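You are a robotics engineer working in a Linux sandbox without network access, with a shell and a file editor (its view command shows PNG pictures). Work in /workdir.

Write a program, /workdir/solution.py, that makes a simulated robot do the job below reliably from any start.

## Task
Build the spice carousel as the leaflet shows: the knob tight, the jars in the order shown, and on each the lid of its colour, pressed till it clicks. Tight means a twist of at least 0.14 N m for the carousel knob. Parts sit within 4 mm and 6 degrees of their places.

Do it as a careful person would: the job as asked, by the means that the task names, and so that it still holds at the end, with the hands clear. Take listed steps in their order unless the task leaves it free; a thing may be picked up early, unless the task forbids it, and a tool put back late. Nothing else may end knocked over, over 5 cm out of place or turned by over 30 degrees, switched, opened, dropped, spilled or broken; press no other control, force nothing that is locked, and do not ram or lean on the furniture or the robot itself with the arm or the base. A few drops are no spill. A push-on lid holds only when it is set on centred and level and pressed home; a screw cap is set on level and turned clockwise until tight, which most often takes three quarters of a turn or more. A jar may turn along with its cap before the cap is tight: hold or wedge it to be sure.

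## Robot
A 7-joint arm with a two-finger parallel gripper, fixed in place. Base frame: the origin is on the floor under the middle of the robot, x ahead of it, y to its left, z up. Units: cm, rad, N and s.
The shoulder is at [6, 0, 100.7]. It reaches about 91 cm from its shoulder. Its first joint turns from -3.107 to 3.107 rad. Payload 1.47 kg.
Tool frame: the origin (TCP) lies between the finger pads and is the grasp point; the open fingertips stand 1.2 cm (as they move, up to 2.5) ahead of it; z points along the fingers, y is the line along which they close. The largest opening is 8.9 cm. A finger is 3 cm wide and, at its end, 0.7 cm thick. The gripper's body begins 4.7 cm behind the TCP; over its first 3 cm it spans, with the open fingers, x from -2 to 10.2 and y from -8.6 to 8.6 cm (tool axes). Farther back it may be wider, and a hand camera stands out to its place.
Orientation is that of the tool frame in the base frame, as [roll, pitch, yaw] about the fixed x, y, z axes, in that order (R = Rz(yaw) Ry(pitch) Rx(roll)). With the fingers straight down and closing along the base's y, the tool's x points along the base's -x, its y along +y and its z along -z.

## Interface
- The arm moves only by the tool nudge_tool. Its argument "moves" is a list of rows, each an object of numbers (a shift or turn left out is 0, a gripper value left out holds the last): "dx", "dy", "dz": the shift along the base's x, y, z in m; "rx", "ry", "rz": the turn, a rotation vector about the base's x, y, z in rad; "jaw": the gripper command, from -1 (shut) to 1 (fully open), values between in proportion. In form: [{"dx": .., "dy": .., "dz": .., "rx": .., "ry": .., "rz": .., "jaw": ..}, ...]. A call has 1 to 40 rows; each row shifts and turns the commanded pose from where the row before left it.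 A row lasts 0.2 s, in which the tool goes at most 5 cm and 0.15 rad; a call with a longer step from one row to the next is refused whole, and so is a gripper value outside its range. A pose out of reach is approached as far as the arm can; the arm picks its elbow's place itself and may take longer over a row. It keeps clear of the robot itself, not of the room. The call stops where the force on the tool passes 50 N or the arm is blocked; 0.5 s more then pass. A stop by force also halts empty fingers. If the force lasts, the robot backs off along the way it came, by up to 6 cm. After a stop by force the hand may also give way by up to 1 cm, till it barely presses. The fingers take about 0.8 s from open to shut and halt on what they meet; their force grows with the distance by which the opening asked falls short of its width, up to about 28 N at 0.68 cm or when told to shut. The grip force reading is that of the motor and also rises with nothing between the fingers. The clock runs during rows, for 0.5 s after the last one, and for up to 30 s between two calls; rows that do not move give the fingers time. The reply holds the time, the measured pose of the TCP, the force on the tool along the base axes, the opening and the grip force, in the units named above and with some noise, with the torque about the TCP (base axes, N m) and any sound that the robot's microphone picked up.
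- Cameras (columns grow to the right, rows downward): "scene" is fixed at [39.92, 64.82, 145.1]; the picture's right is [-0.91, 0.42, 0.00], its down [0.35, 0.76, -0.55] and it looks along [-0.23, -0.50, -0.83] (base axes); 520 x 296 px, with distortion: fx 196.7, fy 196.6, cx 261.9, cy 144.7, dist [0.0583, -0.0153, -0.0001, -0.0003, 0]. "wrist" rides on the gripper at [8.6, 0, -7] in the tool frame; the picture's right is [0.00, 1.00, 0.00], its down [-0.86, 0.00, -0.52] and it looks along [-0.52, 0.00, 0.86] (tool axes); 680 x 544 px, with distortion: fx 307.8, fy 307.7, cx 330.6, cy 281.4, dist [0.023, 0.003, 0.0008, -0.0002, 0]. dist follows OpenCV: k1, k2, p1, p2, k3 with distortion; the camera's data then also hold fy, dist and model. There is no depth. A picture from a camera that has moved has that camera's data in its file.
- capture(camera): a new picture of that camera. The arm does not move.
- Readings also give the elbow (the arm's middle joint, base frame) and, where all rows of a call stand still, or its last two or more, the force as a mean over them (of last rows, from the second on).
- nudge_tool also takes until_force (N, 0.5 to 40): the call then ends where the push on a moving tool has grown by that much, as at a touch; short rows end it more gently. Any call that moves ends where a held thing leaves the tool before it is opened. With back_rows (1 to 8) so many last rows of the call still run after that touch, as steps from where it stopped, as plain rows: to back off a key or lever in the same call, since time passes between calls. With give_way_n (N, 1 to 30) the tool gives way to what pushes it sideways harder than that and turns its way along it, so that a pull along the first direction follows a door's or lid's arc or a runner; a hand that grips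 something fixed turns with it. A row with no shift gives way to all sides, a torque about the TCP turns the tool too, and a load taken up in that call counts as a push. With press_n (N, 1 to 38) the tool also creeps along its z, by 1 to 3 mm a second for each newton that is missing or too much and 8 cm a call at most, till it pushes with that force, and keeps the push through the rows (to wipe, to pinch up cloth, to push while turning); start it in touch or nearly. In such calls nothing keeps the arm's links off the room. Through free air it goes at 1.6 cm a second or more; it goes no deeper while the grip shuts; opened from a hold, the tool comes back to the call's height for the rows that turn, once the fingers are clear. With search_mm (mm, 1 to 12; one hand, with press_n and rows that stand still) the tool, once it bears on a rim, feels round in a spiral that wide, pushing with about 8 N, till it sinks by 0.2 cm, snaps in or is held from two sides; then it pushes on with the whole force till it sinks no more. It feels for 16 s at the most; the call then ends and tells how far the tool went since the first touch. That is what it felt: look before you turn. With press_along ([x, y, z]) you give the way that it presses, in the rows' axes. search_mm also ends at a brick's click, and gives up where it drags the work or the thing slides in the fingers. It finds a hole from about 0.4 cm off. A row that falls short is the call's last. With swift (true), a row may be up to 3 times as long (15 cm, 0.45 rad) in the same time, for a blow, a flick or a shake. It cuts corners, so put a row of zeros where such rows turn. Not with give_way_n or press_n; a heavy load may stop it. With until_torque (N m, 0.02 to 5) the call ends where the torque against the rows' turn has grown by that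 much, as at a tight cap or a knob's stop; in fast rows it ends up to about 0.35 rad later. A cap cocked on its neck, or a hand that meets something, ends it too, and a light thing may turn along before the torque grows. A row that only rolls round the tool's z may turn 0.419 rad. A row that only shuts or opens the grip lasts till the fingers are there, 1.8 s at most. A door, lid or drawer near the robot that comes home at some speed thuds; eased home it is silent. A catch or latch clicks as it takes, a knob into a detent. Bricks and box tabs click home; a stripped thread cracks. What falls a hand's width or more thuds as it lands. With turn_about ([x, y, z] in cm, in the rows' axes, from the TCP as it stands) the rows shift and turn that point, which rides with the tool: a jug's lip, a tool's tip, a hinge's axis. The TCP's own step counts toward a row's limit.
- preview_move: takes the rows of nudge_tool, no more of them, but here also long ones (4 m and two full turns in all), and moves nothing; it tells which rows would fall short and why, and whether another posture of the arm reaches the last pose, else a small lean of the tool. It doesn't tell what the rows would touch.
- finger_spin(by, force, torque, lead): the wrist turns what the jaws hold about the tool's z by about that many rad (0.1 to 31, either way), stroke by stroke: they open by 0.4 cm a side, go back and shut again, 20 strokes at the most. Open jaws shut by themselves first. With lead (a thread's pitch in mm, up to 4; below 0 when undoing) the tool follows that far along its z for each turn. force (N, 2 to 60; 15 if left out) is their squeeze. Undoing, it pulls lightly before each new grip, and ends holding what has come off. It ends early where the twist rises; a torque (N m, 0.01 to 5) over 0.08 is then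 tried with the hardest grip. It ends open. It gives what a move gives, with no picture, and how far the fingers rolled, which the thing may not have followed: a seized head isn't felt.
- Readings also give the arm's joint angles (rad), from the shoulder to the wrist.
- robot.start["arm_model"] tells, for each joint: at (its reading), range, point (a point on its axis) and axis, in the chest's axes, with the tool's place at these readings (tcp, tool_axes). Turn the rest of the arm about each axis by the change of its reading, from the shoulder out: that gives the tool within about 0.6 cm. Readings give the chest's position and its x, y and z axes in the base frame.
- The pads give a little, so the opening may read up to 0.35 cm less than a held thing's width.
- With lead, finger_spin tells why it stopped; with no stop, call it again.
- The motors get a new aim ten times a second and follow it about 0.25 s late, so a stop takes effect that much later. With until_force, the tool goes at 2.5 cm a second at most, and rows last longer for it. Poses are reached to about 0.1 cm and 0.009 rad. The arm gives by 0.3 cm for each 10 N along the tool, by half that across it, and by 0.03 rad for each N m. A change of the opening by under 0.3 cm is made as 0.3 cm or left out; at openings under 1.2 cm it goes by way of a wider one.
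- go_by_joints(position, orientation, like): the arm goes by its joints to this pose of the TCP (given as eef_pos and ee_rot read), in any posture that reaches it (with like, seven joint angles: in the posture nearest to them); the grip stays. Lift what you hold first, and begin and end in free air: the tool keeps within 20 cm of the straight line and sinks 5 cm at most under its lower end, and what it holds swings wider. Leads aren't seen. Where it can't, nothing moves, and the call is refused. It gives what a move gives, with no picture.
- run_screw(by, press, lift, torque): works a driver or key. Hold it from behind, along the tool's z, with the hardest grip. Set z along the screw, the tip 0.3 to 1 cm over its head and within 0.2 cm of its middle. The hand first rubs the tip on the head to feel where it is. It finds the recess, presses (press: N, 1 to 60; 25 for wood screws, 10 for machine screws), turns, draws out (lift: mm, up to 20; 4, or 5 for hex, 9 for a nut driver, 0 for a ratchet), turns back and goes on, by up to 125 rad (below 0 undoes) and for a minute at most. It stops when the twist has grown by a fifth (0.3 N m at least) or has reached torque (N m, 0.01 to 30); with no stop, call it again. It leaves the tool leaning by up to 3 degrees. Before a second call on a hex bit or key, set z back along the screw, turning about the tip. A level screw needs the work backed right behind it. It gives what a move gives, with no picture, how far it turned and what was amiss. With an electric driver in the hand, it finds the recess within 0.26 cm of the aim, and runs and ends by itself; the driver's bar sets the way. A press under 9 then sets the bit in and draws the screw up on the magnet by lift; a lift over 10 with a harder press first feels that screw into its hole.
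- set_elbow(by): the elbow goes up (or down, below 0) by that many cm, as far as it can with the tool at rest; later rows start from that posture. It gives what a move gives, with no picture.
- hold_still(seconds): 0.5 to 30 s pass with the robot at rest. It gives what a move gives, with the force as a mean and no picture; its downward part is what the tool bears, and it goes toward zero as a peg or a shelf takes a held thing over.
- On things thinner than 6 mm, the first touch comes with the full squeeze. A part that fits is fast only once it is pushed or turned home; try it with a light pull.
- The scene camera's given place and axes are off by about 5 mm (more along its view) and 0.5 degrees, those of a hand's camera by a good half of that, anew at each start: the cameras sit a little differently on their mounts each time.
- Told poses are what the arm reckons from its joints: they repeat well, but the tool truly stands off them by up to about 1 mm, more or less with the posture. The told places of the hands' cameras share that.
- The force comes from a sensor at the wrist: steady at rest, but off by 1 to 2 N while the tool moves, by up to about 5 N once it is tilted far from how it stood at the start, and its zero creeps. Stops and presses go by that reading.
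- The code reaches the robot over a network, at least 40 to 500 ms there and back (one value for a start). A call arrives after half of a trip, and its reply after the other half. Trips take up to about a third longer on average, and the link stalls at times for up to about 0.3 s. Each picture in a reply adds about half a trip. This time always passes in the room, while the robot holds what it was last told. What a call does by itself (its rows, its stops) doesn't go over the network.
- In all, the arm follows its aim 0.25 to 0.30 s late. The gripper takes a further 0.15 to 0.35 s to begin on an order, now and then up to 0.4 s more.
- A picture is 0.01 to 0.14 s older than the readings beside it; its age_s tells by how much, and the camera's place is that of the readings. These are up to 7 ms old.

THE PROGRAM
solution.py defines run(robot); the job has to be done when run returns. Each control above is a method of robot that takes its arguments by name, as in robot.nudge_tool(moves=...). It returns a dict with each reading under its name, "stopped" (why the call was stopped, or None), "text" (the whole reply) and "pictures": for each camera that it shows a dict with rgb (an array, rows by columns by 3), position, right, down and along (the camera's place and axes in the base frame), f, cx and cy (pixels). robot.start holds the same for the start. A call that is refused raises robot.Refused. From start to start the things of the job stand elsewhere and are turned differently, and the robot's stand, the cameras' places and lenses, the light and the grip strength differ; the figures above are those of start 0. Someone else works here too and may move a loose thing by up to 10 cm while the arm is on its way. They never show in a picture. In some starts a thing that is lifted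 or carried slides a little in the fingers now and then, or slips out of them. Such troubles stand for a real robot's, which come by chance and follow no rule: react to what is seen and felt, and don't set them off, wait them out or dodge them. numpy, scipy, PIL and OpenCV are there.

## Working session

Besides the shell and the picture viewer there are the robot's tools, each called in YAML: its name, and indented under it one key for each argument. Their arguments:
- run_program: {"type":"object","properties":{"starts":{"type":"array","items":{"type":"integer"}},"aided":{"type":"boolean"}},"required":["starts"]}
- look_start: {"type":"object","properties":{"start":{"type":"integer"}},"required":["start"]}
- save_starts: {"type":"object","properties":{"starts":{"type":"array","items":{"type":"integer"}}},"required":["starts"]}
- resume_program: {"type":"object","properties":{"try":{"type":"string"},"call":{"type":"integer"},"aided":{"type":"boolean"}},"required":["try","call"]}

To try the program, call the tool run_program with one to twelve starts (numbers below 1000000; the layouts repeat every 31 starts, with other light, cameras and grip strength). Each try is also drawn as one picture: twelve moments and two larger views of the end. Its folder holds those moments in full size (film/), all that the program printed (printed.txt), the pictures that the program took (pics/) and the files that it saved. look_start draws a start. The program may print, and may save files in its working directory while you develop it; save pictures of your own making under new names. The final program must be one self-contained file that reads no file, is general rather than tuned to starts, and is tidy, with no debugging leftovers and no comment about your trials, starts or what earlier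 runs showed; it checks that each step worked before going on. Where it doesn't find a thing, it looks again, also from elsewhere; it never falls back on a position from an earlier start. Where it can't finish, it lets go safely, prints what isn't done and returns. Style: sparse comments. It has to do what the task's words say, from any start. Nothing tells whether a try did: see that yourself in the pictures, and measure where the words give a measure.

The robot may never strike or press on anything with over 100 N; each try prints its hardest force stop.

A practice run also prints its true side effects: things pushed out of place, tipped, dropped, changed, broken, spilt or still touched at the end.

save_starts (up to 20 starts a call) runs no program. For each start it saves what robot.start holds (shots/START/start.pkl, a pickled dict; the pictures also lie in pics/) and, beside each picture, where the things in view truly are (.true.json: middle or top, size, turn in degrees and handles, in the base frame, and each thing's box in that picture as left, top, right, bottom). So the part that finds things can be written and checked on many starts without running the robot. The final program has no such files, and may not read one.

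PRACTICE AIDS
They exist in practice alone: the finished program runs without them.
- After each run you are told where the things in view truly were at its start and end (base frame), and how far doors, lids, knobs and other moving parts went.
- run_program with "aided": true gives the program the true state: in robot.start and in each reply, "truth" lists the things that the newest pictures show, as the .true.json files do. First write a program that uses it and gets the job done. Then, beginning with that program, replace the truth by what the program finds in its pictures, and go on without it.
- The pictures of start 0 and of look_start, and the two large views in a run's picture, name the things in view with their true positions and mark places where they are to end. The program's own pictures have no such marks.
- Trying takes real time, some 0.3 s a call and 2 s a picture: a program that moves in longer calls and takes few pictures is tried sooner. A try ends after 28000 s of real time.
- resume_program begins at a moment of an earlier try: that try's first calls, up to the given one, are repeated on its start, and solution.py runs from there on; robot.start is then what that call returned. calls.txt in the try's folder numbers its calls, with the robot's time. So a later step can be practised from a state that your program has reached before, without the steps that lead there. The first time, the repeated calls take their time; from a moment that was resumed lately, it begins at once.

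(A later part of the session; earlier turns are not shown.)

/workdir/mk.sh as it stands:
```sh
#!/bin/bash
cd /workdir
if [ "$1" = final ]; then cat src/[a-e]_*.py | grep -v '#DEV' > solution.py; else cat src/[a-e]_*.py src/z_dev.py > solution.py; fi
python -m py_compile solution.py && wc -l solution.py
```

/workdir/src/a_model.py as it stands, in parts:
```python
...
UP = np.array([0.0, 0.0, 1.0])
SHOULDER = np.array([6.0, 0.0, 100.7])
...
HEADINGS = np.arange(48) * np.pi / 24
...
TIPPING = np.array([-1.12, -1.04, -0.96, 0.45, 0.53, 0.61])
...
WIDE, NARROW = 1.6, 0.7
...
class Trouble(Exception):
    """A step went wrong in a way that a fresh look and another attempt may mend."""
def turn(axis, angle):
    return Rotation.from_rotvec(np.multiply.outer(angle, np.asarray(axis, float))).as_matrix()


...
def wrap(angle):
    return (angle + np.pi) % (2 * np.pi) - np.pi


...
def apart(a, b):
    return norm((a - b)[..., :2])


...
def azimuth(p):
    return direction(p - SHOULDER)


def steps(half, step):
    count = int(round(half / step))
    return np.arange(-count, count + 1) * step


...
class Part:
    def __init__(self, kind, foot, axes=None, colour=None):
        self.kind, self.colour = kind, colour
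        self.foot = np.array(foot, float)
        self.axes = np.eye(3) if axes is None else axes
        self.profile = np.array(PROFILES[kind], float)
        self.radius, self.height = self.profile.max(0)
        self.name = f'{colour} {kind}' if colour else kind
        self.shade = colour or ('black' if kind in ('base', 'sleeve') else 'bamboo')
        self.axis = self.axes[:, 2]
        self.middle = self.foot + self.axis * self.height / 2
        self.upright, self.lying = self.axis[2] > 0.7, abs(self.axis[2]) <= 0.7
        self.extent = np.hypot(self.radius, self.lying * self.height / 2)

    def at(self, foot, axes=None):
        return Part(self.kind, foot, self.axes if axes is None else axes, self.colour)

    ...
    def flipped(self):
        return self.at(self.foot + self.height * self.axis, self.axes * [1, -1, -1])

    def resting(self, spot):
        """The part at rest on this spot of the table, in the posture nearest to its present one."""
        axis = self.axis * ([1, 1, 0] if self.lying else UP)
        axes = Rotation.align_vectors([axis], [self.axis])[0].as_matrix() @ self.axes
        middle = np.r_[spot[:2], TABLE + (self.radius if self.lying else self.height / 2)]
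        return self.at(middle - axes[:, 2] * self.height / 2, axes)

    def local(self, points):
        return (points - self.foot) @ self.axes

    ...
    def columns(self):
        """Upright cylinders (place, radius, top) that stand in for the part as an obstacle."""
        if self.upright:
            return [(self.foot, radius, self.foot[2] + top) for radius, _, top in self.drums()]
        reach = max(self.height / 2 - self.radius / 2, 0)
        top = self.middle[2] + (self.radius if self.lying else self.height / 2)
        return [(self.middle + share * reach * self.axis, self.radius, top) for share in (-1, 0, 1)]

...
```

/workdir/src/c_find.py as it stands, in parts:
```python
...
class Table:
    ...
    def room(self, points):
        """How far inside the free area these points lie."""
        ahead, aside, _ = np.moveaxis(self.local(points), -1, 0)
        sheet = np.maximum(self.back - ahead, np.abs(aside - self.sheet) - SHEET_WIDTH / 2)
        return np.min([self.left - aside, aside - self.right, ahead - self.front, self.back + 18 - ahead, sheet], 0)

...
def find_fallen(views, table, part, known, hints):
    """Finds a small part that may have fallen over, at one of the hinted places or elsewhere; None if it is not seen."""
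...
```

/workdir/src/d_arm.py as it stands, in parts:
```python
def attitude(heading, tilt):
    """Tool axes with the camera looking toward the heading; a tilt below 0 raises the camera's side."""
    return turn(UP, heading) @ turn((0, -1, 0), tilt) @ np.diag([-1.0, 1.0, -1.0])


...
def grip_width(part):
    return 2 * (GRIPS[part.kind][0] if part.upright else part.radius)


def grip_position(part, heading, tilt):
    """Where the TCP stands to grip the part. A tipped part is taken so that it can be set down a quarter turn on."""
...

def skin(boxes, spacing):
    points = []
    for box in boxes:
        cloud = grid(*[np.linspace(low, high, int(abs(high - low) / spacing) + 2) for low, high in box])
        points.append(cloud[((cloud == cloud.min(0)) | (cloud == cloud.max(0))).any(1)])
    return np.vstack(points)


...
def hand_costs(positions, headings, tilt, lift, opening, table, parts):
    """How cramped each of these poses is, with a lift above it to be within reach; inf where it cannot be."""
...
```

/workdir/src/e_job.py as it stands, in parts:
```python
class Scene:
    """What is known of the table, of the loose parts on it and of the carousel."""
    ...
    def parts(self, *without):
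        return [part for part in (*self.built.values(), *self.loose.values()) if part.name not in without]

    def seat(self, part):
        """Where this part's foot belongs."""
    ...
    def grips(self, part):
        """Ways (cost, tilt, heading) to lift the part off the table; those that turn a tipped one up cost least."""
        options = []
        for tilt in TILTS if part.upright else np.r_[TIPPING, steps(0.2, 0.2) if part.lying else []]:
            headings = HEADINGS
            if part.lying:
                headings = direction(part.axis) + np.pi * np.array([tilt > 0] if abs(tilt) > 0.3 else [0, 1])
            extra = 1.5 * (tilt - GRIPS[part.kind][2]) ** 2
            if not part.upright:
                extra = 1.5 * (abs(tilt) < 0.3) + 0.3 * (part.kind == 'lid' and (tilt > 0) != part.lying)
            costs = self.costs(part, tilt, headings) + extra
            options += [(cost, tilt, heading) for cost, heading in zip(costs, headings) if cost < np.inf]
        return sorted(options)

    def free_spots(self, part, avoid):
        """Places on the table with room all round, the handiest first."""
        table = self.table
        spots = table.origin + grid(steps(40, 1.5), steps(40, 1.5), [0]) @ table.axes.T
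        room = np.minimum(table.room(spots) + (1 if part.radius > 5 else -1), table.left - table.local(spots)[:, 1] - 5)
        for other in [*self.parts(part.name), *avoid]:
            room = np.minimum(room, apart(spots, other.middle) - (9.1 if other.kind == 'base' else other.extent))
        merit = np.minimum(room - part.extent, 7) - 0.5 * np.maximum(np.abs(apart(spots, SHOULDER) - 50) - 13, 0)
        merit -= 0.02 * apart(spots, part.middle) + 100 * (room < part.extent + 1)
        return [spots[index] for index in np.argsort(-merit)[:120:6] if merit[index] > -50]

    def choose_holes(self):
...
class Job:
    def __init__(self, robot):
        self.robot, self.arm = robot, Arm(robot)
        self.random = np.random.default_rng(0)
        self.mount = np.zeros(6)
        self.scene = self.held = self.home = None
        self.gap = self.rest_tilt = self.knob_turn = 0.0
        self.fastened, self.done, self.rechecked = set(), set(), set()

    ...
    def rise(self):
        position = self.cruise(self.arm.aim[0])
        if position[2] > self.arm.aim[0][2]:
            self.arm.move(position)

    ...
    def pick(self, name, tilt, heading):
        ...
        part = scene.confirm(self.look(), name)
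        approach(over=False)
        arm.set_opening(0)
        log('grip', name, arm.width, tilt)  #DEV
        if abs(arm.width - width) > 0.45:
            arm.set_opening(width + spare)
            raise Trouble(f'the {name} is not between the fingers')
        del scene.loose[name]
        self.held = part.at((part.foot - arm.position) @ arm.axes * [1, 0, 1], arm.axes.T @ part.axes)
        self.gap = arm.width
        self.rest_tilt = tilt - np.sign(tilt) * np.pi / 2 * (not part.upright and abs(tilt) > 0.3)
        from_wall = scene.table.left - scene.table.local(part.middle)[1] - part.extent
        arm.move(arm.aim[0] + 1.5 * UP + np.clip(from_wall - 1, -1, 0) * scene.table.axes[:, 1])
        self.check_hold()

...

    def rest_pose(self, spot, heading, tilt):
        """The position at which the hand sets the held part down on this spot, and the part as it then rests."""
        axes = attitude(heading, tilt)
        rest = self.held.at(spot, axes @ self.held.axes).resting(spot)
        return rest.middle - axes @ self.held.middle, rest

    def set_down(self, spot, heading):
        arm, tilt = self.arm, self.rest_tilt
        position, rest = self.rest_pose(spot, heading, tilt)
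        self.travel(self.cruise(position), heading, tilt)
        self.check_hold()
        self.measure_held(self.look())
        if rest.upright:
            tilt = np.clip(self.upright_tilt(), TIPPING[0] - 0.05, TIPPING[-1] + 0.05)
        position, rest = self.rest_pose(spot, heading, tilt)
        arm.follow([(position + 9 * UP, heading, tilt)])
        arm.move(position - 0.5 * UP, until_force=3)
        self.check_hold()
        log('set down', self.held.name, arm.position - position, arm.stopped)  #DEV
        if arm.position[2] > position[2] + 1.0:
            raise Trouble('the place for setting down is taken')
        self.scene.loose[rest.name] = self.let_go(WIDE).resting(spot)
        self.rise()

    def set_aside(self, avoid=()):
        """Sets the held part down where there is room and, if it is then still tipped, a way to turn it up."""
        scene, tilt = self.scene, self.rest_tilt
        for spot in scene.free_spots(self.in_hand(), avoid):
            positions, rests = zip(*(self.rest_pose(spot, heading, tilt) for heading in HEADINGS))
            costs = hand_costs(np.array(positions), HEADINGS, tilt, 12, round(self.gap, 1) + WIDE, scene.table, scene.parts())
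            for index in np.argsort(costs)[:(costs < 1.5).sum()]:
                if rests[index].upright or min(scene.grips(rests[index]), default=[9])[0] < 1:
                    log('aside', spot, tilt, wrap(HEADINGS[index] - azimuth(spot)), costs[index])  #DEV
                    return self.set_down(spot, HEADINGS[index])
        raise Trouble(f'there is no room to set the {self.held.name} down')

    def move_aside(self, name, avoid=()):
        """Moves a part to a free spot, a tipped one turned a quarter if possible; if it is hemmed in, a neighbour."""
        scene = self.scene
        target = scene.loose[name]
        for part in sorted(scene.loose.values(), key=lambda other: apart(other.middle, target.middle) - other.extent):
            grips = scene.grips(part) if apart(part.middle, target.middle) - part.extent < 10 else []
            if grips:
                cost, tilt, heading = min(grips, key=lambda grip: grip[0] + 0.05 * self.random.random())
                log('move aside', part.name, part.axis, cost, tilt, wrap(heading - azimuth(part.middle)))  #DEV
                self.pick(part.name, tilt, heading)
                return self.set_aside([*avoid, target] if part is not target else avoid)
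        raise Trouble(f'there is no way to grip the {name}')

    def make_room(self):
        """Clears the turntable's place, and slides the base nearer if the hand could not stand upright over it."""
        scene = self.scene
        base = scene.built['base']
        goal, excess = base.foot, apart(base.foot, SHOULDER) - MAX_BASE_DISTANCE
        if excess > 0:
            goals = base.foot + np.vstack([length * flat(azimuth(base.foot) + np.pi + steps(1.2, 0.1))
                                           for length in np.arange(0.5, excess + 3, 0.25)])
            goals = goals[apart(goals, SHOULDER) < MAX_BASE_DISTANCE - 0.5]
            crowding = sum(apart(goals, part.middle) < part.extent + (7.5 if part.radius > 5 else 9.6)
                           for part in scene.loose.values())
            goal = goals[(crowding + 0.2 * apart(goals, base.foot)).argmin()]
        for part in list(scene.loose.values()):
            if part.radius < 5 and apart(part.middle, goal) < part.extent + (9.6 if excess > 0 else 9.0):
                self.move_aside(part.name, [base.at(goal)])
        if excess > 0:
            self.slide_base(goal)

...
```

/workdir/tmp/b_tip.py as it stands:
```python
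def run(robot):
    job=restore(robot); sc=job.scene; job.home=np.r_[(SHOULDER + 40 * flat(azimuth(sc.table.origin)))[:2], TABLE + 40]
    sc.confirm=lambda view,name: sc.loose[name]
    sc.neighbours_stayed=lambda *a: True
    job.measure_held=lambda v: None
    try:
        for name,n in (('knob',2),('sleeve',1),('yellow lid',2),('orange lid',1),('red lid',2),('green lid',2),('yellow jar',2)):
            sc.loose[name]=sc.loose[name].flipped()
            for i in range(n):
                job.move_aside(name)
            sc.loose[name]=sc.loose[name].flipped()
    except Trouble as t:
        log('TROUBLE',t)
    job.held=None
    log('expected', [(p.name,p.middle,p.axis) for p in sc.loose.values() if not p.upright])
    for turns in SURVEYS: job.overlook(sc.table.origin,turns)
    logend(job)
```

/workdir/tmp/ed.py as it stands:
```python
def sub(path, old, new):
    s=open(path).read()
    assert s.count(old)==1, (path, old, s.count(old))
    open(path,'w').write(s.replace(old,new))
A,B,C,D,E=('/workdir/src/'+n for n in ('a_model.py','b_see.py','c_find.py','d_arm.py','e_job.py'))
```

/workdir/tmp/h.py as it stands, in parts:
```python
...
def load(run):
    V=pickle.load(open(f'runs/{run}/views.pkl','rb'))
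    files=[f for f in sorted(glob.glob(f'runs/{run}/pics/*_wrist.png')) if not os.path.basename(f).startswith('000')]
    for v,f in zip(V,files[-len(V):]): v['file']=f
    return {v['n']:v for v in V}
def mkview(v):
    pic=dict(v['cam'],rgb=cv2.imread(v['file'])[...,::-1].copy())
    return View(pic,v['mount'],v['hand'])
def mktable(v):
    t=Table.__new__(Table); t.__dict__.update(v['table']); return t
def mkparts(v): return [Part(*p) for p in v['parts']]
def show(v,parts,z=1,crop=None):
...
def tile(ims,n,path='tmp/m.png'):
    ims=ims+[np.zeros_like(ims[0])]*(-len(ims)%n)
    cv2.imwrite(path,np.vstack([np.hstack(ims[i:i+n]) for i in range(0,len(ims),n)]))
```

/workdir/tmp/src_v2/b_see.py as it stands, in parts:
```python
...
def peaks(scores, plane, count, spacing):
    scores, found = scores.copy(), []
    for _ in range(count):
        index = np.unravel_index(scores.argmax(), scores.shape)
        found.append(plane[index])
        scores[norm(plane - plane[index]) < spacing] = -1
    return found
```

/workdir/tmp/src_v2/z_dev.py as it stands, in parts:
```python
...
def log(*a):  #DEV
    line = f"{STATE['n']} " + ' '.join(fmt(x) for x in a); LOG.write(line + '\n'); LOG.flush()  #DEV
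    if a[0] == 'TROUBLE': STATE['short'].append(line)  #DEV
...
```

```bash
cd /workdir; python - <<'EOF'
exec(open('tmp/ed.py').read())
sub(D,'''def skin(boxes, spacing):''','''def in_tool(part, position, axes):
    """The part in the frame of a tool that grips it from this pose."""
    return part.at((part.foot - position) @ axes * [1, 0, 1], axes.T @ part.axes)


def tilt_at_rest(part, tilt):
    return tilt - np.sign(tilt) * np.pi / 2 * (not part.upright and abs(tilt) > 0.3)


def rest_pose(held, spot, heading, tilt):
    """The position at which the hand sets the held part down on this spot, and the part as it then rests."""
    axes = attitude(heading, tilt)
    rest = held.at(spot, axes @ held.axes).resting(spot)
    return rest.middle - axes @ held.middle, rest


def skin(boxes, spacing):''')
sub(E,'''        return [spots[index] for index in np.argsort(-merit)[:120:6] if merit[index] > -50]
''','''        merit = (merit + 30).clip(-1)
        return [spot for spot in peaks(merit, spots, 40, 3.5) if merit[apart(spots, spot).argmin()] > 0]

    def plan_aside(self, held, tilt, source, avoid):
        """Spot and heading for setting a part down with room round it and, if it is then tipped, a way to turn it up."""
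        opening = grip_width(source) + WIDE
        for spot in self.free_spots(source, avoid) + [source.middle] * (source.upright and not avoid):
            positions, rests = zip(*(rest_pose(held, spot, heading, tilt) for heading in HEADINGS))
            costs = hand_costs(np.array(positions), HEADINGS, tilt, 10, opening, self.table, self.parts(held.name))
            for index in np.argsort(costs)[:(costs < 1.5).sum():2]:
                if rests[index].upright or min(self.grips(rests[index]), default=[9])[0] < 1:
                    log('aside', spot, tilt, wrap(HEADINGS[index] - azimuth(spot)), costs[index])  #DEV
                    return spot, HEADINGS[index]
        return None
''')
s=open(E).read()
i=s.index("    def rest_pose(self"); j=s.index("    def set_down(")
s=s[:i]+s[j:]
s=s.replace("self.rest_pose(spot, heading, tilt)","rest_pose(self.held, spot, heading, tilt)")
i=s.index("    def set_aside(self"); j=s.index("    def make_room(")
s=s[:i]+'''    def move_aside(self, name, avoid=()):
        """Moves a part to a free spot, a tipped one turned a quarter if possible; if it is hemmed in, a neighbour."""
        scene = self.scene
        target = scene.loose[name]
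        gaps = {part: apart(part.middle, target.middle) - part.extent for part in scene.loose.values()}
        for part in [target] + sorted((part for part in gaps if part is not target and gaps[part] < 12), key=gaps.get):
            grips = sorted(scene.grips(part), key=lambda grip: grip[0] + 0.05 * self.random.random())
            for tilt in list(dict.fromkeys(tilt for _, tilt, _ in grips))[:9]:
                heading = next(heading for _, other, heading in grips if other == tilt)
                held = in_tool(part, grip_position(part, heading, tilt), attitude(heading, tilt))
                plan = scene.plan_aside(held, tilt_at_rest(part, tilt), part, [*avoid, target])
                if plan:
                    log('move aside', part.name, part.axis, tilt, wrap(heading - azimuth(part.middle)))  #DEV
                    self.pick(part.name, tilt, heading)
                    return self.set_down(*plan)
        raise Trouble(f'there is no way to move the {name}')

'''+s[j:]
open(E,'w').write(s)
sub(E,'''        self.held = part.at((part.foot - arm.position) @ arm.axes * [1, 0, 1], arm.axes.T @ part.axes)
        self.gap = arm.width
        self.rest_tilt = tilt - np.sign(tilt) * np.pi / 2 * (not part.upright and abs(tilt) > 0.3)
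''','''        self.held, self.source = in_tool(part, arm.position, arm.axes), part
        self.gap, self.rest_tilt = arm.width, tilt_at_rest(part, tilt)
''')
sub(E,"self.scene = self.held = self.home = None","self.scene = self.home = self.held = self.source = None")
sub(E,'''            self.rise()
            self.set_aside()
''','''            self.rise()
            plan = self.scene.plan_aside(self.held, self.rest_tilt, self.source, [])
            if not plan:
                raise Trouble(f'there is no room to set the {self.held.name} down')
            self.set_down(*plan)
''')
EOF
./mk.sh; python tmp/mkresume.py 019_start27 14 tmp/b_tip.py; sed -n '/def free_spots/,/def plan_aside/p' src/e_job.py
```

```text
1701 solution.py
    def free_spots(self, part, avoid):
        """Places on the table with room all round, the handiest first."""
        table = self.table
        spots = table.origin + grid(steps(40, 1.5), steps(40, 1.5), [0]) @ table.axes.T
        room = np.minimum(table.room(spots) + (1 if part.radius > 5 else -1), table.left - table.local(spots)[:, 1] - 5)
        for other in [*self.parts(part.name), *avoid]:
            room = np.minimum(room, apart(spots, other.middle) - (9.1 if other.kind == 'base' else other.extent))
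        merit = np.minimum(room - part.extent, 7) - 0.5 * np.maximum(np.abs(apart(spots, SHOULDER) - 50) - 13, 0)
        merit -= 0.02 * apart(spots, part.middle) + 100 * (room < part.extent + 1)
        merit = (merit + 30).clip(-1)
        return [spot for spot in peaks(merit, spots, 40, 3.5) if merit[apart(spots, spot).argmin()] > 0]

    def plan_aside(self, held, tilt, source, avoid):
```

```bash
cd /workdir; python - <<'EOF'
exec(open('tmp/ed.py').read())
sub(E,'''        merit -= 0.02 * apart(spots, part.middle) + 100 * (room < part.extent + 1)
        merit = (merit + 30).clip(-1)
        return [spot for spot in peaks(merit, spots, 40, 3.5) if merit[apart(spots, spot).argmin()] > 0]
''','''        merit, fits = np.exp(merit - 0.02 * apart(spots, part.middle)), room > part.extent + 1
        return peaks(merit[fits], spots[fits], min((fits.sum() + 3) // 4, 40), 3.5)
''')
sub(E,'''            for tilt in list(dict.fromkeys(tilt for _, tilt, _ in grips))[:9]:''','''            shunned = [*avoid] + [target] * (target.upright or part is not target)
            for tilt in list(dict.fromkeys(tilt for _, tilt, _ in grips))[:9]:''')
sub(E,"part, [*avoid, target])","part, shunned)")
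EOF
./mk.sh; python tmp/mkresume.py 019_start27 14 tmp/b_tip.py
```

```text
1701 solution.py
```

resume_program:
  try: "019_start27"
  call: 12

```text
start 27: the program crashed; ended at 21 s after 0 calls; force stops 0; side effects: none; picture: runs/021_start27/film.png
truly, at the start (base frame, cm): carousel base middle [66.8, 17.0, 81.3], turned -90.0 degrees; bamboo turntable middle [71.4, 37.5, 76.0], turned -180.0 degrees; bamboo jar ring middle [69.5, -4.2, 75.5], turned -86.0 degrees; steel sleeve middle [54.7, 8.8, 76.3], turned 55.0 degrees; red spice jar middle [58.3, 27.9, 77.5], turned -2.0 degrees; yellow spice jar middle [44.7, 29.3, 77.5], turned -46.0 degrees; green spice jar middle [46.7, 42.1, 77.5], turned -98.0 degrees; orange spice jar middle [56.2, 21.2, 77.5], turned 5.0 degrees; blue spice jar middle [47.6, 20.5, 77.5], turned 142.0 degrees; black spice jar middle [56.6, 44.5, 77.5], turned 50.0 degrees; carousel knob middle [78.0, 21.2, 75.6], turned 69.0 degrees; red jar lid middle [48.3, 6.3, 74.8], turned 2.0 degrees; yellow jar lid middle [46.7, -3.6, 74.8], turned -110.0 degrees; green jar lid middle [54.7, 1.8, 74.8], turned -91.0 degrees; orange jar lid middle [53.6, -14.8, 74.8], turned -126.0 degrees; blue jar lid middle [73.6, -18.1, 74.8], turned 87.0 degrees
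truly, at the end (base frame, cm): carousel base middle [66.8, 17.0, 81.3], turned -90.0 degrees; bamboo turntable middle [71.4, 37.5, 76.0], turned -180.0 degrees; bamboo jar ring middle [69.5, -4.2, 75.5], turned -86.0 degrees; steel sleeve middle [54.7, 8.8, 76.3], turned 55.0 degrees; red spice jar middle [58.3, 27.9, 77.5], turned -2.0 degrees; yellow spice jar middle [44.7, 29.3, 77.5], turned -46.0 degrees; green spice jar middle [46.7, 42.1, 77.5], turned -98.0 degrees; orange spice jar middle [56.2, 21.2, 77.5], turned 5.0 degrees; blue spice jar middle [47.6, 20.5, 77.5], turned 142.0 degrees; black spice jar middle [56.6, 44.5, 77.5], turned 50.0 degrees; carousel knob middle [78.0, 21.2, 75.6], turned 69.0 degrees; red jar lid middle [48.3, 6.3, 74.8], turned 2.0 degrees; yellow jar lid middle [46.7, -3.6, 74.8], turned -110.0 degrees; green jar lid middle [54.7, 1.8, 74.8], turned -91.0 degrees; orange jar lid middle [53.6, -14.8, 74.8], turned -126.0 degrees; blue jar lid middle [73.6, -18.1, 74.8], turned 87.0 degrees
Traceback (most recent call last):
  File "solution.py", line 1728, in run
    job.move_aside(name)
    ~~~~~~~~~~~~~~^^^^^^
  File "solution.py", line 1418, in move_aside
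    plan = scene.plan_aside(held, tilt_at_rest(part, tilt), part, shunned)
  File "solution.py", line 1147, in plan_aside
    for spot in self.free_spots(source, avoid) + [source.middle] * (source.upright and not avoid):
                                                 ~~~~~~~~~~~~~~~~^~~~~~~~~~~~~~~~~~~~~~~~~~~~~~~~
TypeError: can't multiply sequence by non-int of type 'numpy.bool'
```

```bash
cd /workdir; python - <<'EOF'
exec(open('tmp/ed.py').read())
sub(A,"self.upright, self.lying = self.axis[2] > 0.7, abs(self.axis[2]) <= 0.7","self.upright, self.lying = bool(self.axis[2] > 0.7), bool(abs(self.axis[2]) <= 0.7)")
EOF
./mk.sh; python tmp/mkresume.py 019_start27 14 tmp/b_tip.py
```

```text
1701 solution.py
```

resume_program:
  try: "019_start27"
  call: 12

```text
start 27: the program ran to its end; ended at 474 s after 176 calls; force stops 0; side effects: none; picture: runs/022_start27/film.png
truly, at the start (base frame, cm): carousel base middle [66.8, 17.0, 81.3], turned -90.0 degrees; bamboo turntable middle [71.4, 37.5, 76.0], turned -180.0 degrees; bamboo jar ring middle [69.5, -4.2, 75.5], turned -86.0 degrees; steel sleeve middle [54.7, 8.8, 76.3], turned 55.0 degrees; red spice jar middle [58.3, 27.9, 77.5], turned -2.0 degrees; yellow spice jar middle [44.7, 29.3, 77.5], turned -46.0 degrees; green spice jar middle [46.7, 42.1, 77.5], turned -98.0 degrees; orange spice jar middle [56.2, 21.2, 77.5], turned 5.0 degrees; blue spice jar middle [47.6, 20.5, 77.5], turned 142.0 degrees; black spice jar middle [56.6, 44.5, 77.5], turned 50.0 degrees; carousel knob middle [78.0, 21.2, 75.6], turned 69.0 degrees; red jar lid middle [48.3, 6.3, 74.8], turned 2.0 degrees; yellow jar lid middle [46.7, -3.6, 74.8], turned -110.0 degrees; green jar lid middle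 [54.7, 1.8, 74.8], turned -91.0 degrees; orange jar lid middle [53.6, -14.8, 74.8], turned -126.0 degrees; blue jar lid middle [73.6, -18.1, 74.8], turned 87.0 degrees
truly, at the end (base frame, cm): carousel base middle [66.8, 17.0, 81.3], turned -90.0 degrees; bamboo turntable middle [71.4, 37.5, 76.0], turned -180.0 degrees; bamboo jar ring middle [69.5, -4.2, 75.5], turned -86.0 degrees; steel sleeve middle [59.5, 6.4, 75.1], turned -150.0 degrees; red spice jar middle [58.3, 27.9, 77.5], turned -2.0 degrees; yellow spice jar middle [44.7, 29.3, 77.5], turned -46.0 degrees; green spice jar middle [46.7, 42.1, 77.5], turned -98.0 degrees; orange spice jar middle [56.2, 21.2, 77.5], turned 5.0 degrees; blue spice jar middle [47.2, 21.1, 77.5], turned 121.0 degrees; black spice jar middle [56.6, 44.5, 77.5], turned 50.0 degrees; carousel knob middle [56.2, -9.5, 75.8], turned 111.0 degrees; red jar lid middle [56.2, -2.9, 76.1], turned -7.0 degrees; yellow jar lid middle [46.7, -3.6, 74.8], turned -110.0 degrees; green jar lid middle [51.8, 13.6, 74.8], turned -128.0 degrees; orange jar lid middle [53.6, -14.8, 74.8], turned -126.0 degrees; blue jar lid middle [73.6, -18.1, 74.8], turned 87.0 degrees
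done; 0; real; 219; cpu; 58
```

```bash
cd /workdir; grep -v '^[0-9]*   \.' runs/022_start27/log.txt | grep -E '^[0-9]+ [a-zA-Z]' | cut -c1-200
```

```text
0 aside [74.24  7.62 74.  ] -0.96 -1.68 0.23
0 move aside knob [-0. -0. -1.] 0.61 1.02
0 elbow 10.83 [ 15.5   13.1  125.69]
1 elbow after [ 15.03   7.08 128.2 ] t: 26.7
7 grip knob 3.56 0.61
12 set down knob [-0.11  0.02  0.03] stopped in row 3: the force on the tool changed by as much as was asked; the commanded pose now lies on the row's line, as far along as the tool got
14 aside [ 60.72 -14.87  74.  ] -1.12 1.44 0.62
14 move aside knob [-0.  1. -0.] 0.45 -1.68
20 grip knob 3.56 0.45
25 set down knob [0.01 0.03 0.37] stopped in row 3: the force on the tool changed by as much as was asked; the commanded pose now lies on the row's line, as far along as the tool got
27 aside [59.24  6.13 74.  ] -1.04 -1.16 0.66
27 move aside sleeve [-0. -0. -1.] 0.53 -3.06
27 elbow 15.89 [ 28.72  18.4  106.2 ]
28 elbow after [ 29.59   6.21 117.8 ] t: 99.9
34 grip sleeve 2.40 0.53
39 set down sleeve [ 0.02  0.13 -0.06] stopped in row 3: the force on the tool changed by as much as was asked; the commanded pose now lies on the row's line, as far along as the tool got
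41 aside [53.27 36.14 74.  ] 0.05 -1.96 0.07
41 move aside black lid [0. 0. 1.] 0.05 2.35
47 grip black lid 4.16 0.05
52 set down black lid [0.08 0.   0.01] stopped in row 3: the force on the tool changed by as much as was asked; the commanded pose now lies on the row's line, as far along as the tool got
54 aside [54.73 -1.36 74.  ] 0.05 -2.85 0.01
54 move aside green lid [0. 0. 1.] 0.05 -2.92
54 elbow -7.53 [ 24.99   5.4  123.  ]
55 elbow after [ 21.3    9.52 124.41] t: 181.0
61 grip green lid 4.16 0.05
66 set down green lid [-0.01 -0.01  0.03] stopped in row 3: the force on the tool changed by as much as was asked; the commanded pose now lies on the row's line, as far along as the tool got
68 aside [56.23 -8.86 74.  ] -0.96 1.09 0.45
68 move aside knob [-0.  0. -1.] 0.61 -1.57
74 grip knob 3.59 0.61
80 set down knob [-0.07 -0.15 -0.03] stopped in row 3: the force on the tool changed by as much as was asked; the commanded pose now lies on the row's line, as far along as the tool got
82 aside [51.75 13.64 74.  ] 0.00 1.41 0.05
82 move aside green lid [-0. -0.  1.] 0.00 2.38
88 grip green lid 4.13 0.00
93 set down green lid [ 0.08  0.01 -0.04] stopped in row 3: the force on the tool changed by as much as was asked; the commanded pose now lies on the row's line, as far along as the tool got
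95 aside [56.23 -2.86 74.  ] -0.96 1.50 0.63
95 move aside red lid [-0. -0. -1.] 0.61 2.34
101 grip red lid 4.16 0.61
106 set down red lid [-0.04 -0.03 -0.04] stopped in row 3: the force on the tool changed by as much as was asked; the commanded pose now lies on the row's line, as far along as the tool got
108 aside [47.25 21.15 74.  ] 0.05 3.06 0.01
108 move aside blue jar [0. 0. 1.] 0.05 -2.95
114 grip blue jar 3.27 0.05
119 set down blue jar [0.05 0.01 0.01] stopped in row 3: the force on the tool changed by as much as was asked; the commanded pose now lies on the row's line, as far along as the tool got
121 aside [47.25 21.15 74.  ] 0.00 3.06 0.01
121 move aside blue jar [-0. -0.  1.] 0.00 2.93
127 grip blue jar 3.35 0.00
132 set down blue jar [0.04 0.04 0.01] stopped in row 3: the force on the tool changed by as much as was asked; the commanded pose now lies on the row's line, as far along as the tool got
134 aside [47.25 21.15 74.  ] 0.00 3.06 0.01
134 move aside blue jar [ 0. -0.  1.] 0.00 -3.09
140 grip blue jar 3.27 0.00
145 set down blue jar [-0.1   0.09 -0.04] stopped in row 3: the force on the tool changed by as much as was asked; the commanded pose now lies on the row's line, as far along as the tool got
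147 aside [47.25 21.15 74.  ] 0.00 3.06 0.01
147 move aside blue jar [-0.  0.  1.] 0.00 -3.09
153 grip blue jar 3.35 0.00
158 set down blue jar [-0.04 -0.03  0.03] stopped in row 3: the force on the tool changed by as much as was asked; the commanded pose now lies on the row's line, as far along as the tool got
160 expected [('sleeve', array([59.24,  6.13, 75.2 ]), array([ 0.5 , -0.86,  0.  ])), ('knob', array([56.23, -8.86, 75.8 ]), array([-0.61, -0.79,  0.  ])), ('red lid', array([56.23, -2.86, 76.1 ]), ar
```

View /workdir/runs/022_start27/film.png

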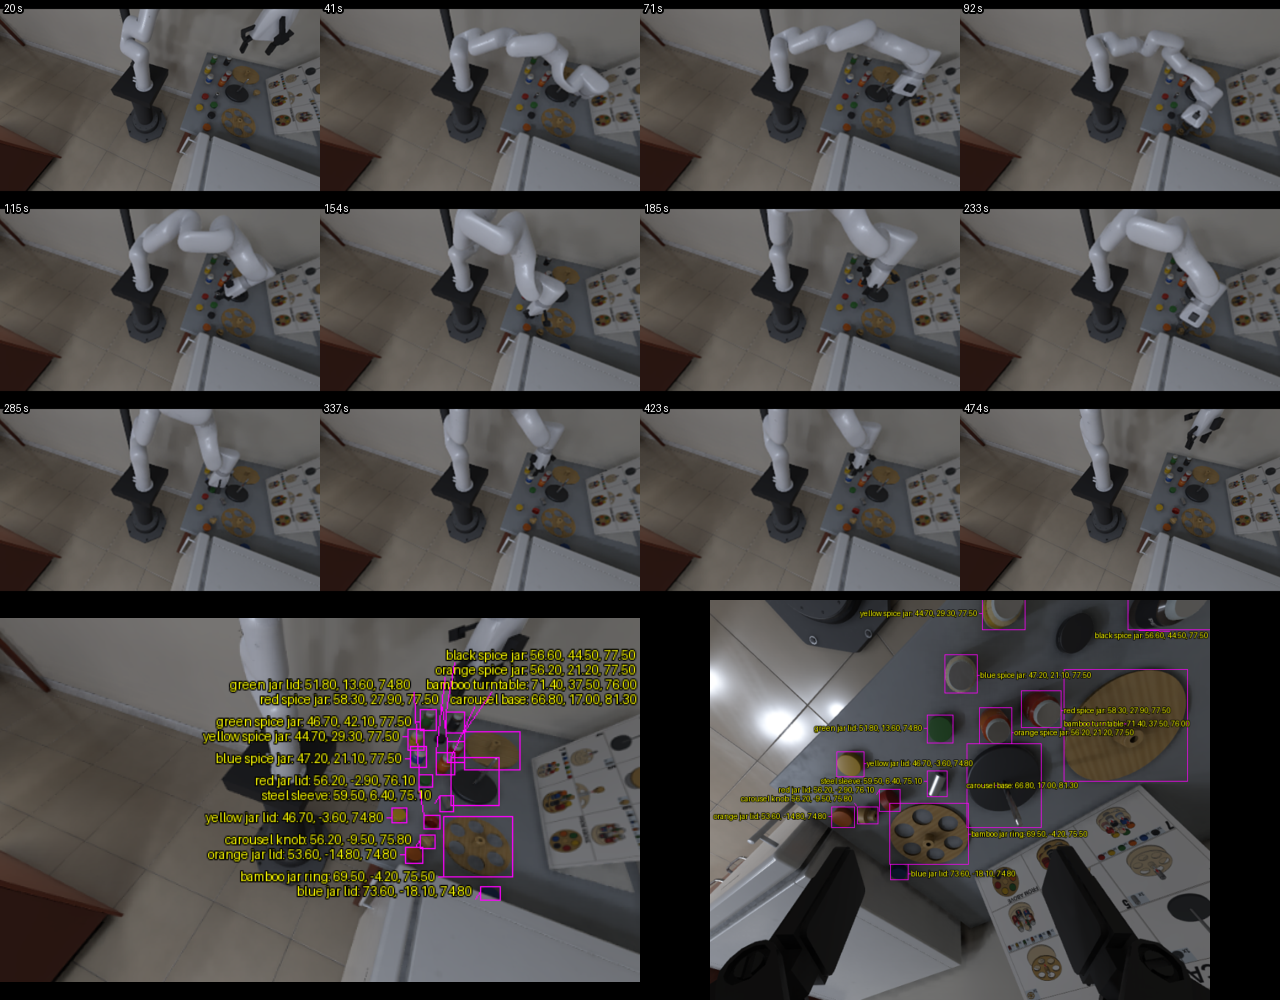

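```bash
cd /workdir; cat > tmp/simtip.py <<'EOF'
exec(open('tmp/h.py').read())
def log(*a): pass
rng=np.random.default_rng(int(sys.argv[1])); N=int(sys.argv[2])
runs=sorted(glob.glob('runs/019_*')+glob.glob('runs/016_start[38]')+glob.glob('runs/016_start15')+glob.glob('runs/016_start20'))
S=[]
for r in runs:
    V=pickle.load(open(r+'/views.pkl','rb')); S.append((r,[v for v in V if v['table'] is not None and len(v['parts'])>15 and not v['held']][0]))
res=[]
for it in range(N):
    r,v=S[rng.integers(len(S))]
    job=Job.__new__(Job); job.random=np.random.default_rng(0)
    sc=job.scene=Scene(mktable(v),['red','black','blue','orange','green','yellow'])
    for p in mkparts(v): (sc.built if p.kind=='base' else sc.loose)[p.name]=p
    names=list(sc.needed); k=rng.choice(np.r_[2,2,3,3,np.arange(4,16)])
    for n in names[:k]: p=sc.loose.pop(n); sc.built[n]=p.at(sc.seat(p))
    name=names[k]; p=sc.loose.pop(name)
    inv=rng.random()<{'lid':0.6,'knob':0.3,'sleeve':0,'jar':0.05}[p.kind]
    for _ in range(200):
        q=(p.flipped() if inv else p.at(p.foot,turn(UP,rng.uniform(0,7))@turn((0,1,0),np.pi/2))).resting(p.middle+rng.normal(0,6,3))
        pts=[c for c,_,_ in q.columns()]
        if all(sc.table.room(c)>q.radius and all(apart(c,o.middle)>o.radius+q.radius for o in sc.parts()) for c in pts): break
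    sc.loose[name]=q; moves=[]
    def pick(n,tilt,heading):
        part=sc.loose.pop(n); job.held=in_tool(part,grip_position(part,heading,tilt),attitude(heading,tilt)); job.rest_tilt=tilt_at_rest(part,tilt); moves.append((n if n!=name else '*',round(float(tilt),2)))
    def set_down(spot,heading):
        sc.loose[job.held.name]=rest_pose(job.held,spot,heading,job.rest_tilt)[1]
    job.pick,job.set_down=pick,set_down; ok=False; t=time.time()
    try:
        for _ in range(6):
            part=sc.loose[name]
            if part.upright and sc.plan(part,lambda s:0): ok=True; break
            job.move_aside(name)
    except Trouble as e: moves.append(str(e))
    extra=len(moves)-(2 if inv else 1); res.append((ok,extra))
    if not ok or extra>1: print(it,r[9:],name,'inv' if inv else 'lying','d',round(apart(q.middle,SHOULDER)),'loc',sc.table.local(q.middle)[:2].round(),'wall',round(sc.table.left-sc.table.local(q.middle)[1]),'right',round(sc.table.local(q.middle)[1]-sc.table.right),'car',round(apart(q.middle,sc.built['base'].foot)),ok,moves,round(time.time()-t,1),flush=True)
res=np.array(res); print('ok',res[:,0].mean(),'extra',np.bincount(res[res[:,0]>0,1]))
EOF
python - <<'EOF'
exec(open('tmp/ed.py').read())
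sub(E,"np.r_[TIPPING, steps(0.2, 0.2) if part.lying else []]","np.r_[TIPPING, steps(0.2, 0.1)]")
EOF
export OMP_NUM_THREADS=1 OPENBLAS_NUM_THREADS=1; (timeout 560 python tmp/simtip.py 1 100 > tmp/o1.txt 2>&1 &  timeout 560 python tmp/simtip.py 2 100 > tmp/o2.txt 2>&1; wait); cat tmp/o1.txt tmp/o2.txt | cut -c1-250
```

```text
9 start10 green lid lying d 73 loc [ 11. -11.] wall 48 right 27 car 21 False ['there is no way to move the green lid'] 0.0
11 start27 knob lying d 76 loc [ 7. 11.] wall 27 right 48 car 14 False ['there is no way to move the knob'] 0.0
23 start7 orange jar lying d 75 loc [4. 5.] wall 31 right 45 car 12 False ['there is no way to move the orange jar'] 0.0
30 start20 knob lying d 51 loc [-17.   6.] wall 32 right 43 car 21 False [('*', -0.2), ('*', 0.45), ('*', 0.0), ('*', 0.05), ('*', 0.0), ('*', 0.0)] 2.7
33 start22 red lid lying d 59 loc [-13.  -9.] wall 44 right 31 car 12 False ['there is no way to move the red lid'] 0.0
50 start3 blue lid lying d 37 loc [-24. -35.] wall 69 right 5 car 35 False [('yellow lid', 0.1), ('orange lid', 0.05), ('orange lid', 0.0), ('orange lid', 0.05), ('orange lid', 0.0), ('orange lid', 0.05)] 8.6
51 start16 black jar lying d 63 loc [-30.  32.] wall 5 right 72 car 40 False [('blue jar', 0.0), ('yellow jar', 0.0), ('blue jar', -0.05), 'there is no way to move the black jar'] 1.4
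64 start8 knob inv d 54 loc [-15.  -9.] wall 49 right 26 car 19 False [('*', 0.53), ('*', 0.45), ('*', 0.0), ('*', 0.0), ('*', 0.05), ('*', 0.0)] 2.9
68 start20 knob lying d 50 loc [-17.   1.] wall 37 right 38 car 21 False [('*', 0.61), ('*', 0.0), ('*', 0.0), ('*', 0.0), ('*', 0.0), ('*', 0.0)] 2.9
73 start32 sleeve lying d 52 loc [-18.  10.] wall 29 right 47 car 14 True [('orange jar', 0.0), ('*', 0.2), ('*', 0.45)] 2.5
83 start20 knob lying d 50 loc [-18.   5.] wall 33 right 42 car 22 False [('yellow jar', 0.0), ('*', 0.45), ('*', 0.0), ('*', 0.0), ('*', 0.0), ('*', 0.0)] 4.5
ok 0.9 extra [58 31  1]
0 start32 red jar lying d 84 loc [ 4. 34.] wall 6 right 71 car 35 False ['there is no way to move the red jar'] 0.0
1 start8 green jar lying d 69 loc [-27.  36.] wall 3 right 72 car 45 False ['there is no way to move the green jar'] 0.0
10 start16 knob lying d 44 loc [-25. -12.] wall 49 right 28 car 26 True [('black lid', 0.2), ('*', 0.2), ('*', 0.45)] 1.8
14 start27 orange jar lying d 54 loc [-15.   7.] wall 31 right 44 car 14 False [('yellow jar', 0.0), ('yellow jar', 0.0), ('yellow jar', -0.05), ('yellow jar', 0.0), ('yellow jar', -0.05), ('yellow jar', -0.05)] 4.1
18 start8 yellow jar lying d 56 loc [-22.  13.] wall 26 right 49 car 26 False [('*', 0.53), ('*', 0.0), ('*', 0.05), ('*', 0.05), ('*', 0.0), ('*', 0.0)] 7.9
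19 start22 knob lying d 63 loc [ -8. -22.] wall 58 right 17 car 21 False [('*', 0.0), ('*', 0.53), ('*', -0.05), ('*', 0.0), ('*', 0.05), ('*', 0.0)] 3.4
21 start16 sleeve lying d 58 loc [-15.   4.] wall 33 right 44 car 13 False [('orange jar', 0.0), 'there is no way to move the sleeve'] 0.6
23 start8 yellow jar lying d 51 loc [-25.   8.] wall 31 right 44 car 27 False [('*', 0.45), ('*', 0.0), ('*', 0.0), ('*', 0.0), ('*', 0.0), ('*', 0.0)] 7.9
27 start20 knob inv d 53 loc [-14.  -1.] wall 39 right 37 car 17 False [('*', 0.61), ('*', 0.45), ('*', 0.05), ('*', 0.0), ('*', 0.0), ('*', 0.05)] 3.6
29 start20 knob lying d 53 loc [-14.   3.] wall 35 right 41 car 18 False [('*', 0.53), ('*', 0.0), ('*', -0.05), ('*', -0.05), ('*', 0.05), ('*', 0.0)] 3.5
30 start22 knob lying d 46 loc [-26.  -7.] wall 43 right 32 car 24 False [('*', 0.45), ('*', 0.0), ('*', 0.0), ('*', 0.0), ('*', 0.0), ('*', -0.05)] 5.0
31 start3 red jar lying d 43 loc [-19.   7.] wall 27 right 47 car 13 False [('yellow jar', 0.0), ('blue jar', -0.05), 'there is no way to move the red jar'] 1.3
33 start22 black jar lying d 65 loc [-20.  23.] wall 13 right 63 car 31 True [('green jar', 0.2), ('*', 0.0), ('*', 0.45)] 1.5
37 start7 orange jar lying d 77 loc [ 8. -0.] wall 37 right 39 car 14 False ['there is no way to move the orange jar'] 0.0
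39 start20 black jar lying d 56 loc [-20.  24.] wall 14 right 61 car 34 True [('blue jar', 0.0), ('*', -0.1), ('*', 0.45)] 1.5
50 start20 knob inv d 48 loc [-20.   7.] wall 31 right 45 car 25 False [('*', 0.0), ('*', 0.53), ('*', 0.45), ('*', -0.05), ('*', -0.05), ('*', 0.0)] 3.5
52 start8 black jar lying d 81 loc [-5. 33.] wall 7 right 68 car 32 False ['there is no way to move the black jar'] 0.0
54 start7 red lid lying d 42 loc [-25. -19.] wall 56 right 21 car 25 True [('orange lid', -0.05), ('*', 0.1), ('*', 0.45)] 3.5
55 start22 green lid lying d 88 loc [15. -0.] wall 36 right 39 car 18 False ['there is no way to move the green lid'] 0.0
62 start7 green lid lying d 54 loc [-13. -13.] wall 50 right 27 car 13 False ['there is no way to move the green lid'] 0.0
63 start27 sleeve lying d 53 loc [-11. -10.] wall 48 right 27 car 13 False [('green lid', 0.0), ('red lid', 0.05), ('red lid', 0.0), ('red lid', -0.05), ('red lid', 0.05), ('red lid', 0.05)] 7.0
64 start32 sleeve lying d 52 loc [-19.  12.] wall 28 right 49 car 16 False [('orange jar', 0.0), ('green jar', 0.0), 'there is no way to move the sleeve'] 1.0
67 start7 knob lying d 50 loc [-21.  -1.] wall 37 right 39 car 15 True [('yellow jar', 0.0), ('*', -0.1), ('*', 0.53)] 3.5
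70 start22 blue lid lying d 73 loc [  0. -37.] wall 73 right 2 car 36 False ['there is no way to move the blue lid'] 0.0
80 start22 red lid lying d 65 loc [-11.   7.] wall 28 right 47 car 13 False ['there is no way to move the red lid'] 0.0
85 start8 yellow lid lying d 44 loc [-24. -24.] wall 63 right 11 car 36 False [('*', 0.45), ('*', 0.0), ('*', 0.05), ('*', 0.0), ('*', 0.0), ('*', 0.0)] 11.1
89 start15 knob lying d 80 loc [10. -3.] wall 42 right 33 car 16 False [('orange jar', -0.35), 'there is no way to move the knob'] 0.1
90 start22 knob inv d 65 loc [ -6. -17.] wall 53 right 22 car 15 False [('*', 0.45), ('*', 0.45), ('*', 0.05), ('*', 0.05), ('*', 0.0), ('*', 0.05)] 4.5
ok 0.77 extra [45 27  5]
```

```bash
cd /workdir; cat > tmp/t14.py <<'EOF'
exec(open('tmp/h.py').read())
V=load(sys.argv[1]); ns=list(V)[-8:]; views=[mkview(V[n]) for n in ns]; P=mkparts(V[ns[0]]); T=mktable(V[ns[0]])
ims=[]
for p in P:
    if p.upright: continue
    known=[q for q in P if q is not p]
    print('==',p.name,p.middle,p.axis)
    for vs in (views[:4],views[4:]):
        q=find_fallen(vs,T,p,known,[]); print('->',q and (q.middle,q.axis))
    ims+=[show(v,[q or p] if i%2 else [],6,(p.middle,130)) for v in views[4:] for i in (0,1)]
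tile(ims,8)
EOF
python tmp/t14.py 022_start27 | sed 's/\([0-9]\.[0-9][0-9]\)[0-9]*/\1/g'
```

```text
(no output)
```

View /workdir/tmp/m.png

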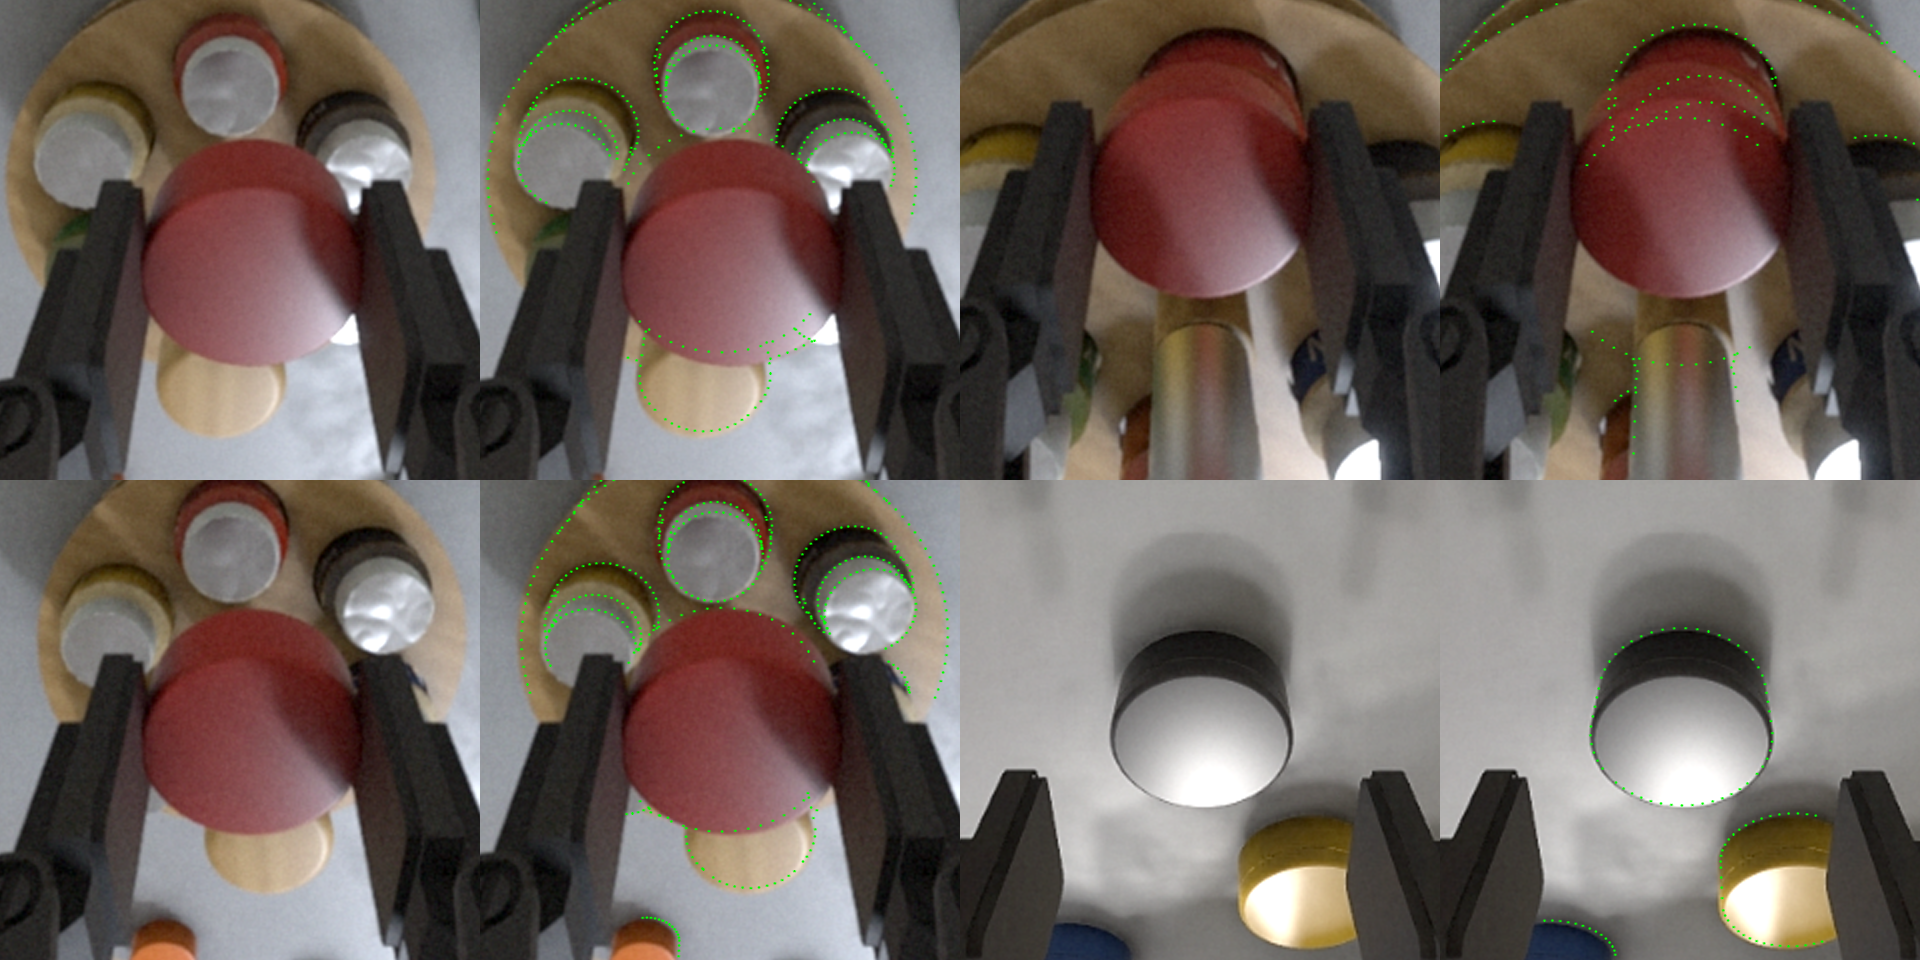

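```bash
cd /workdir; ls runs/022_start27; ls runs/022_start27/pics | tail -3; python - <<'EOF'
exec(open('tmp/h.py').read())
V=load('022_start27'); print(list(V)[-10:]); P=mkparts(V[list(V)[-8]]); print([(p.name,p.upright) for p in P])
EOF
python tmp/t14.py 022_start27 2>&1 | tail -5; cat tmp/t14.py | head -3
```

```text
calls.txt
film
film.png
log.txt
pics
printed.txt
solution.py
views.pkl
227_wrist.png
229_wrist.json
229_wrist.png
[151, 156, 162, 164, 166, 168, 170, 172, 174, 176]
[('base', True), ('ring', True), ('turntable', True), ('orange jar', True), ('green jar', True), ('red jar', True), ('yellow jar', True), ('black jar', True), ('orange lid', True), ('blue lid', True), ('yellow lid', True), ('sleeve', False), ('black lid', True), ('knob', False), ('green lid', True), ('red lid', False), ('blue jar', True)]
exec(open('tmp/h.py').read())
V=load(sys.argv[1]); ns=list(V)[-8:]; views=[mkview(V[n]) for n in ns]; P=mkparts(V[ns[0]]); T=mktable(V[ns[0]])
ims=[]
```

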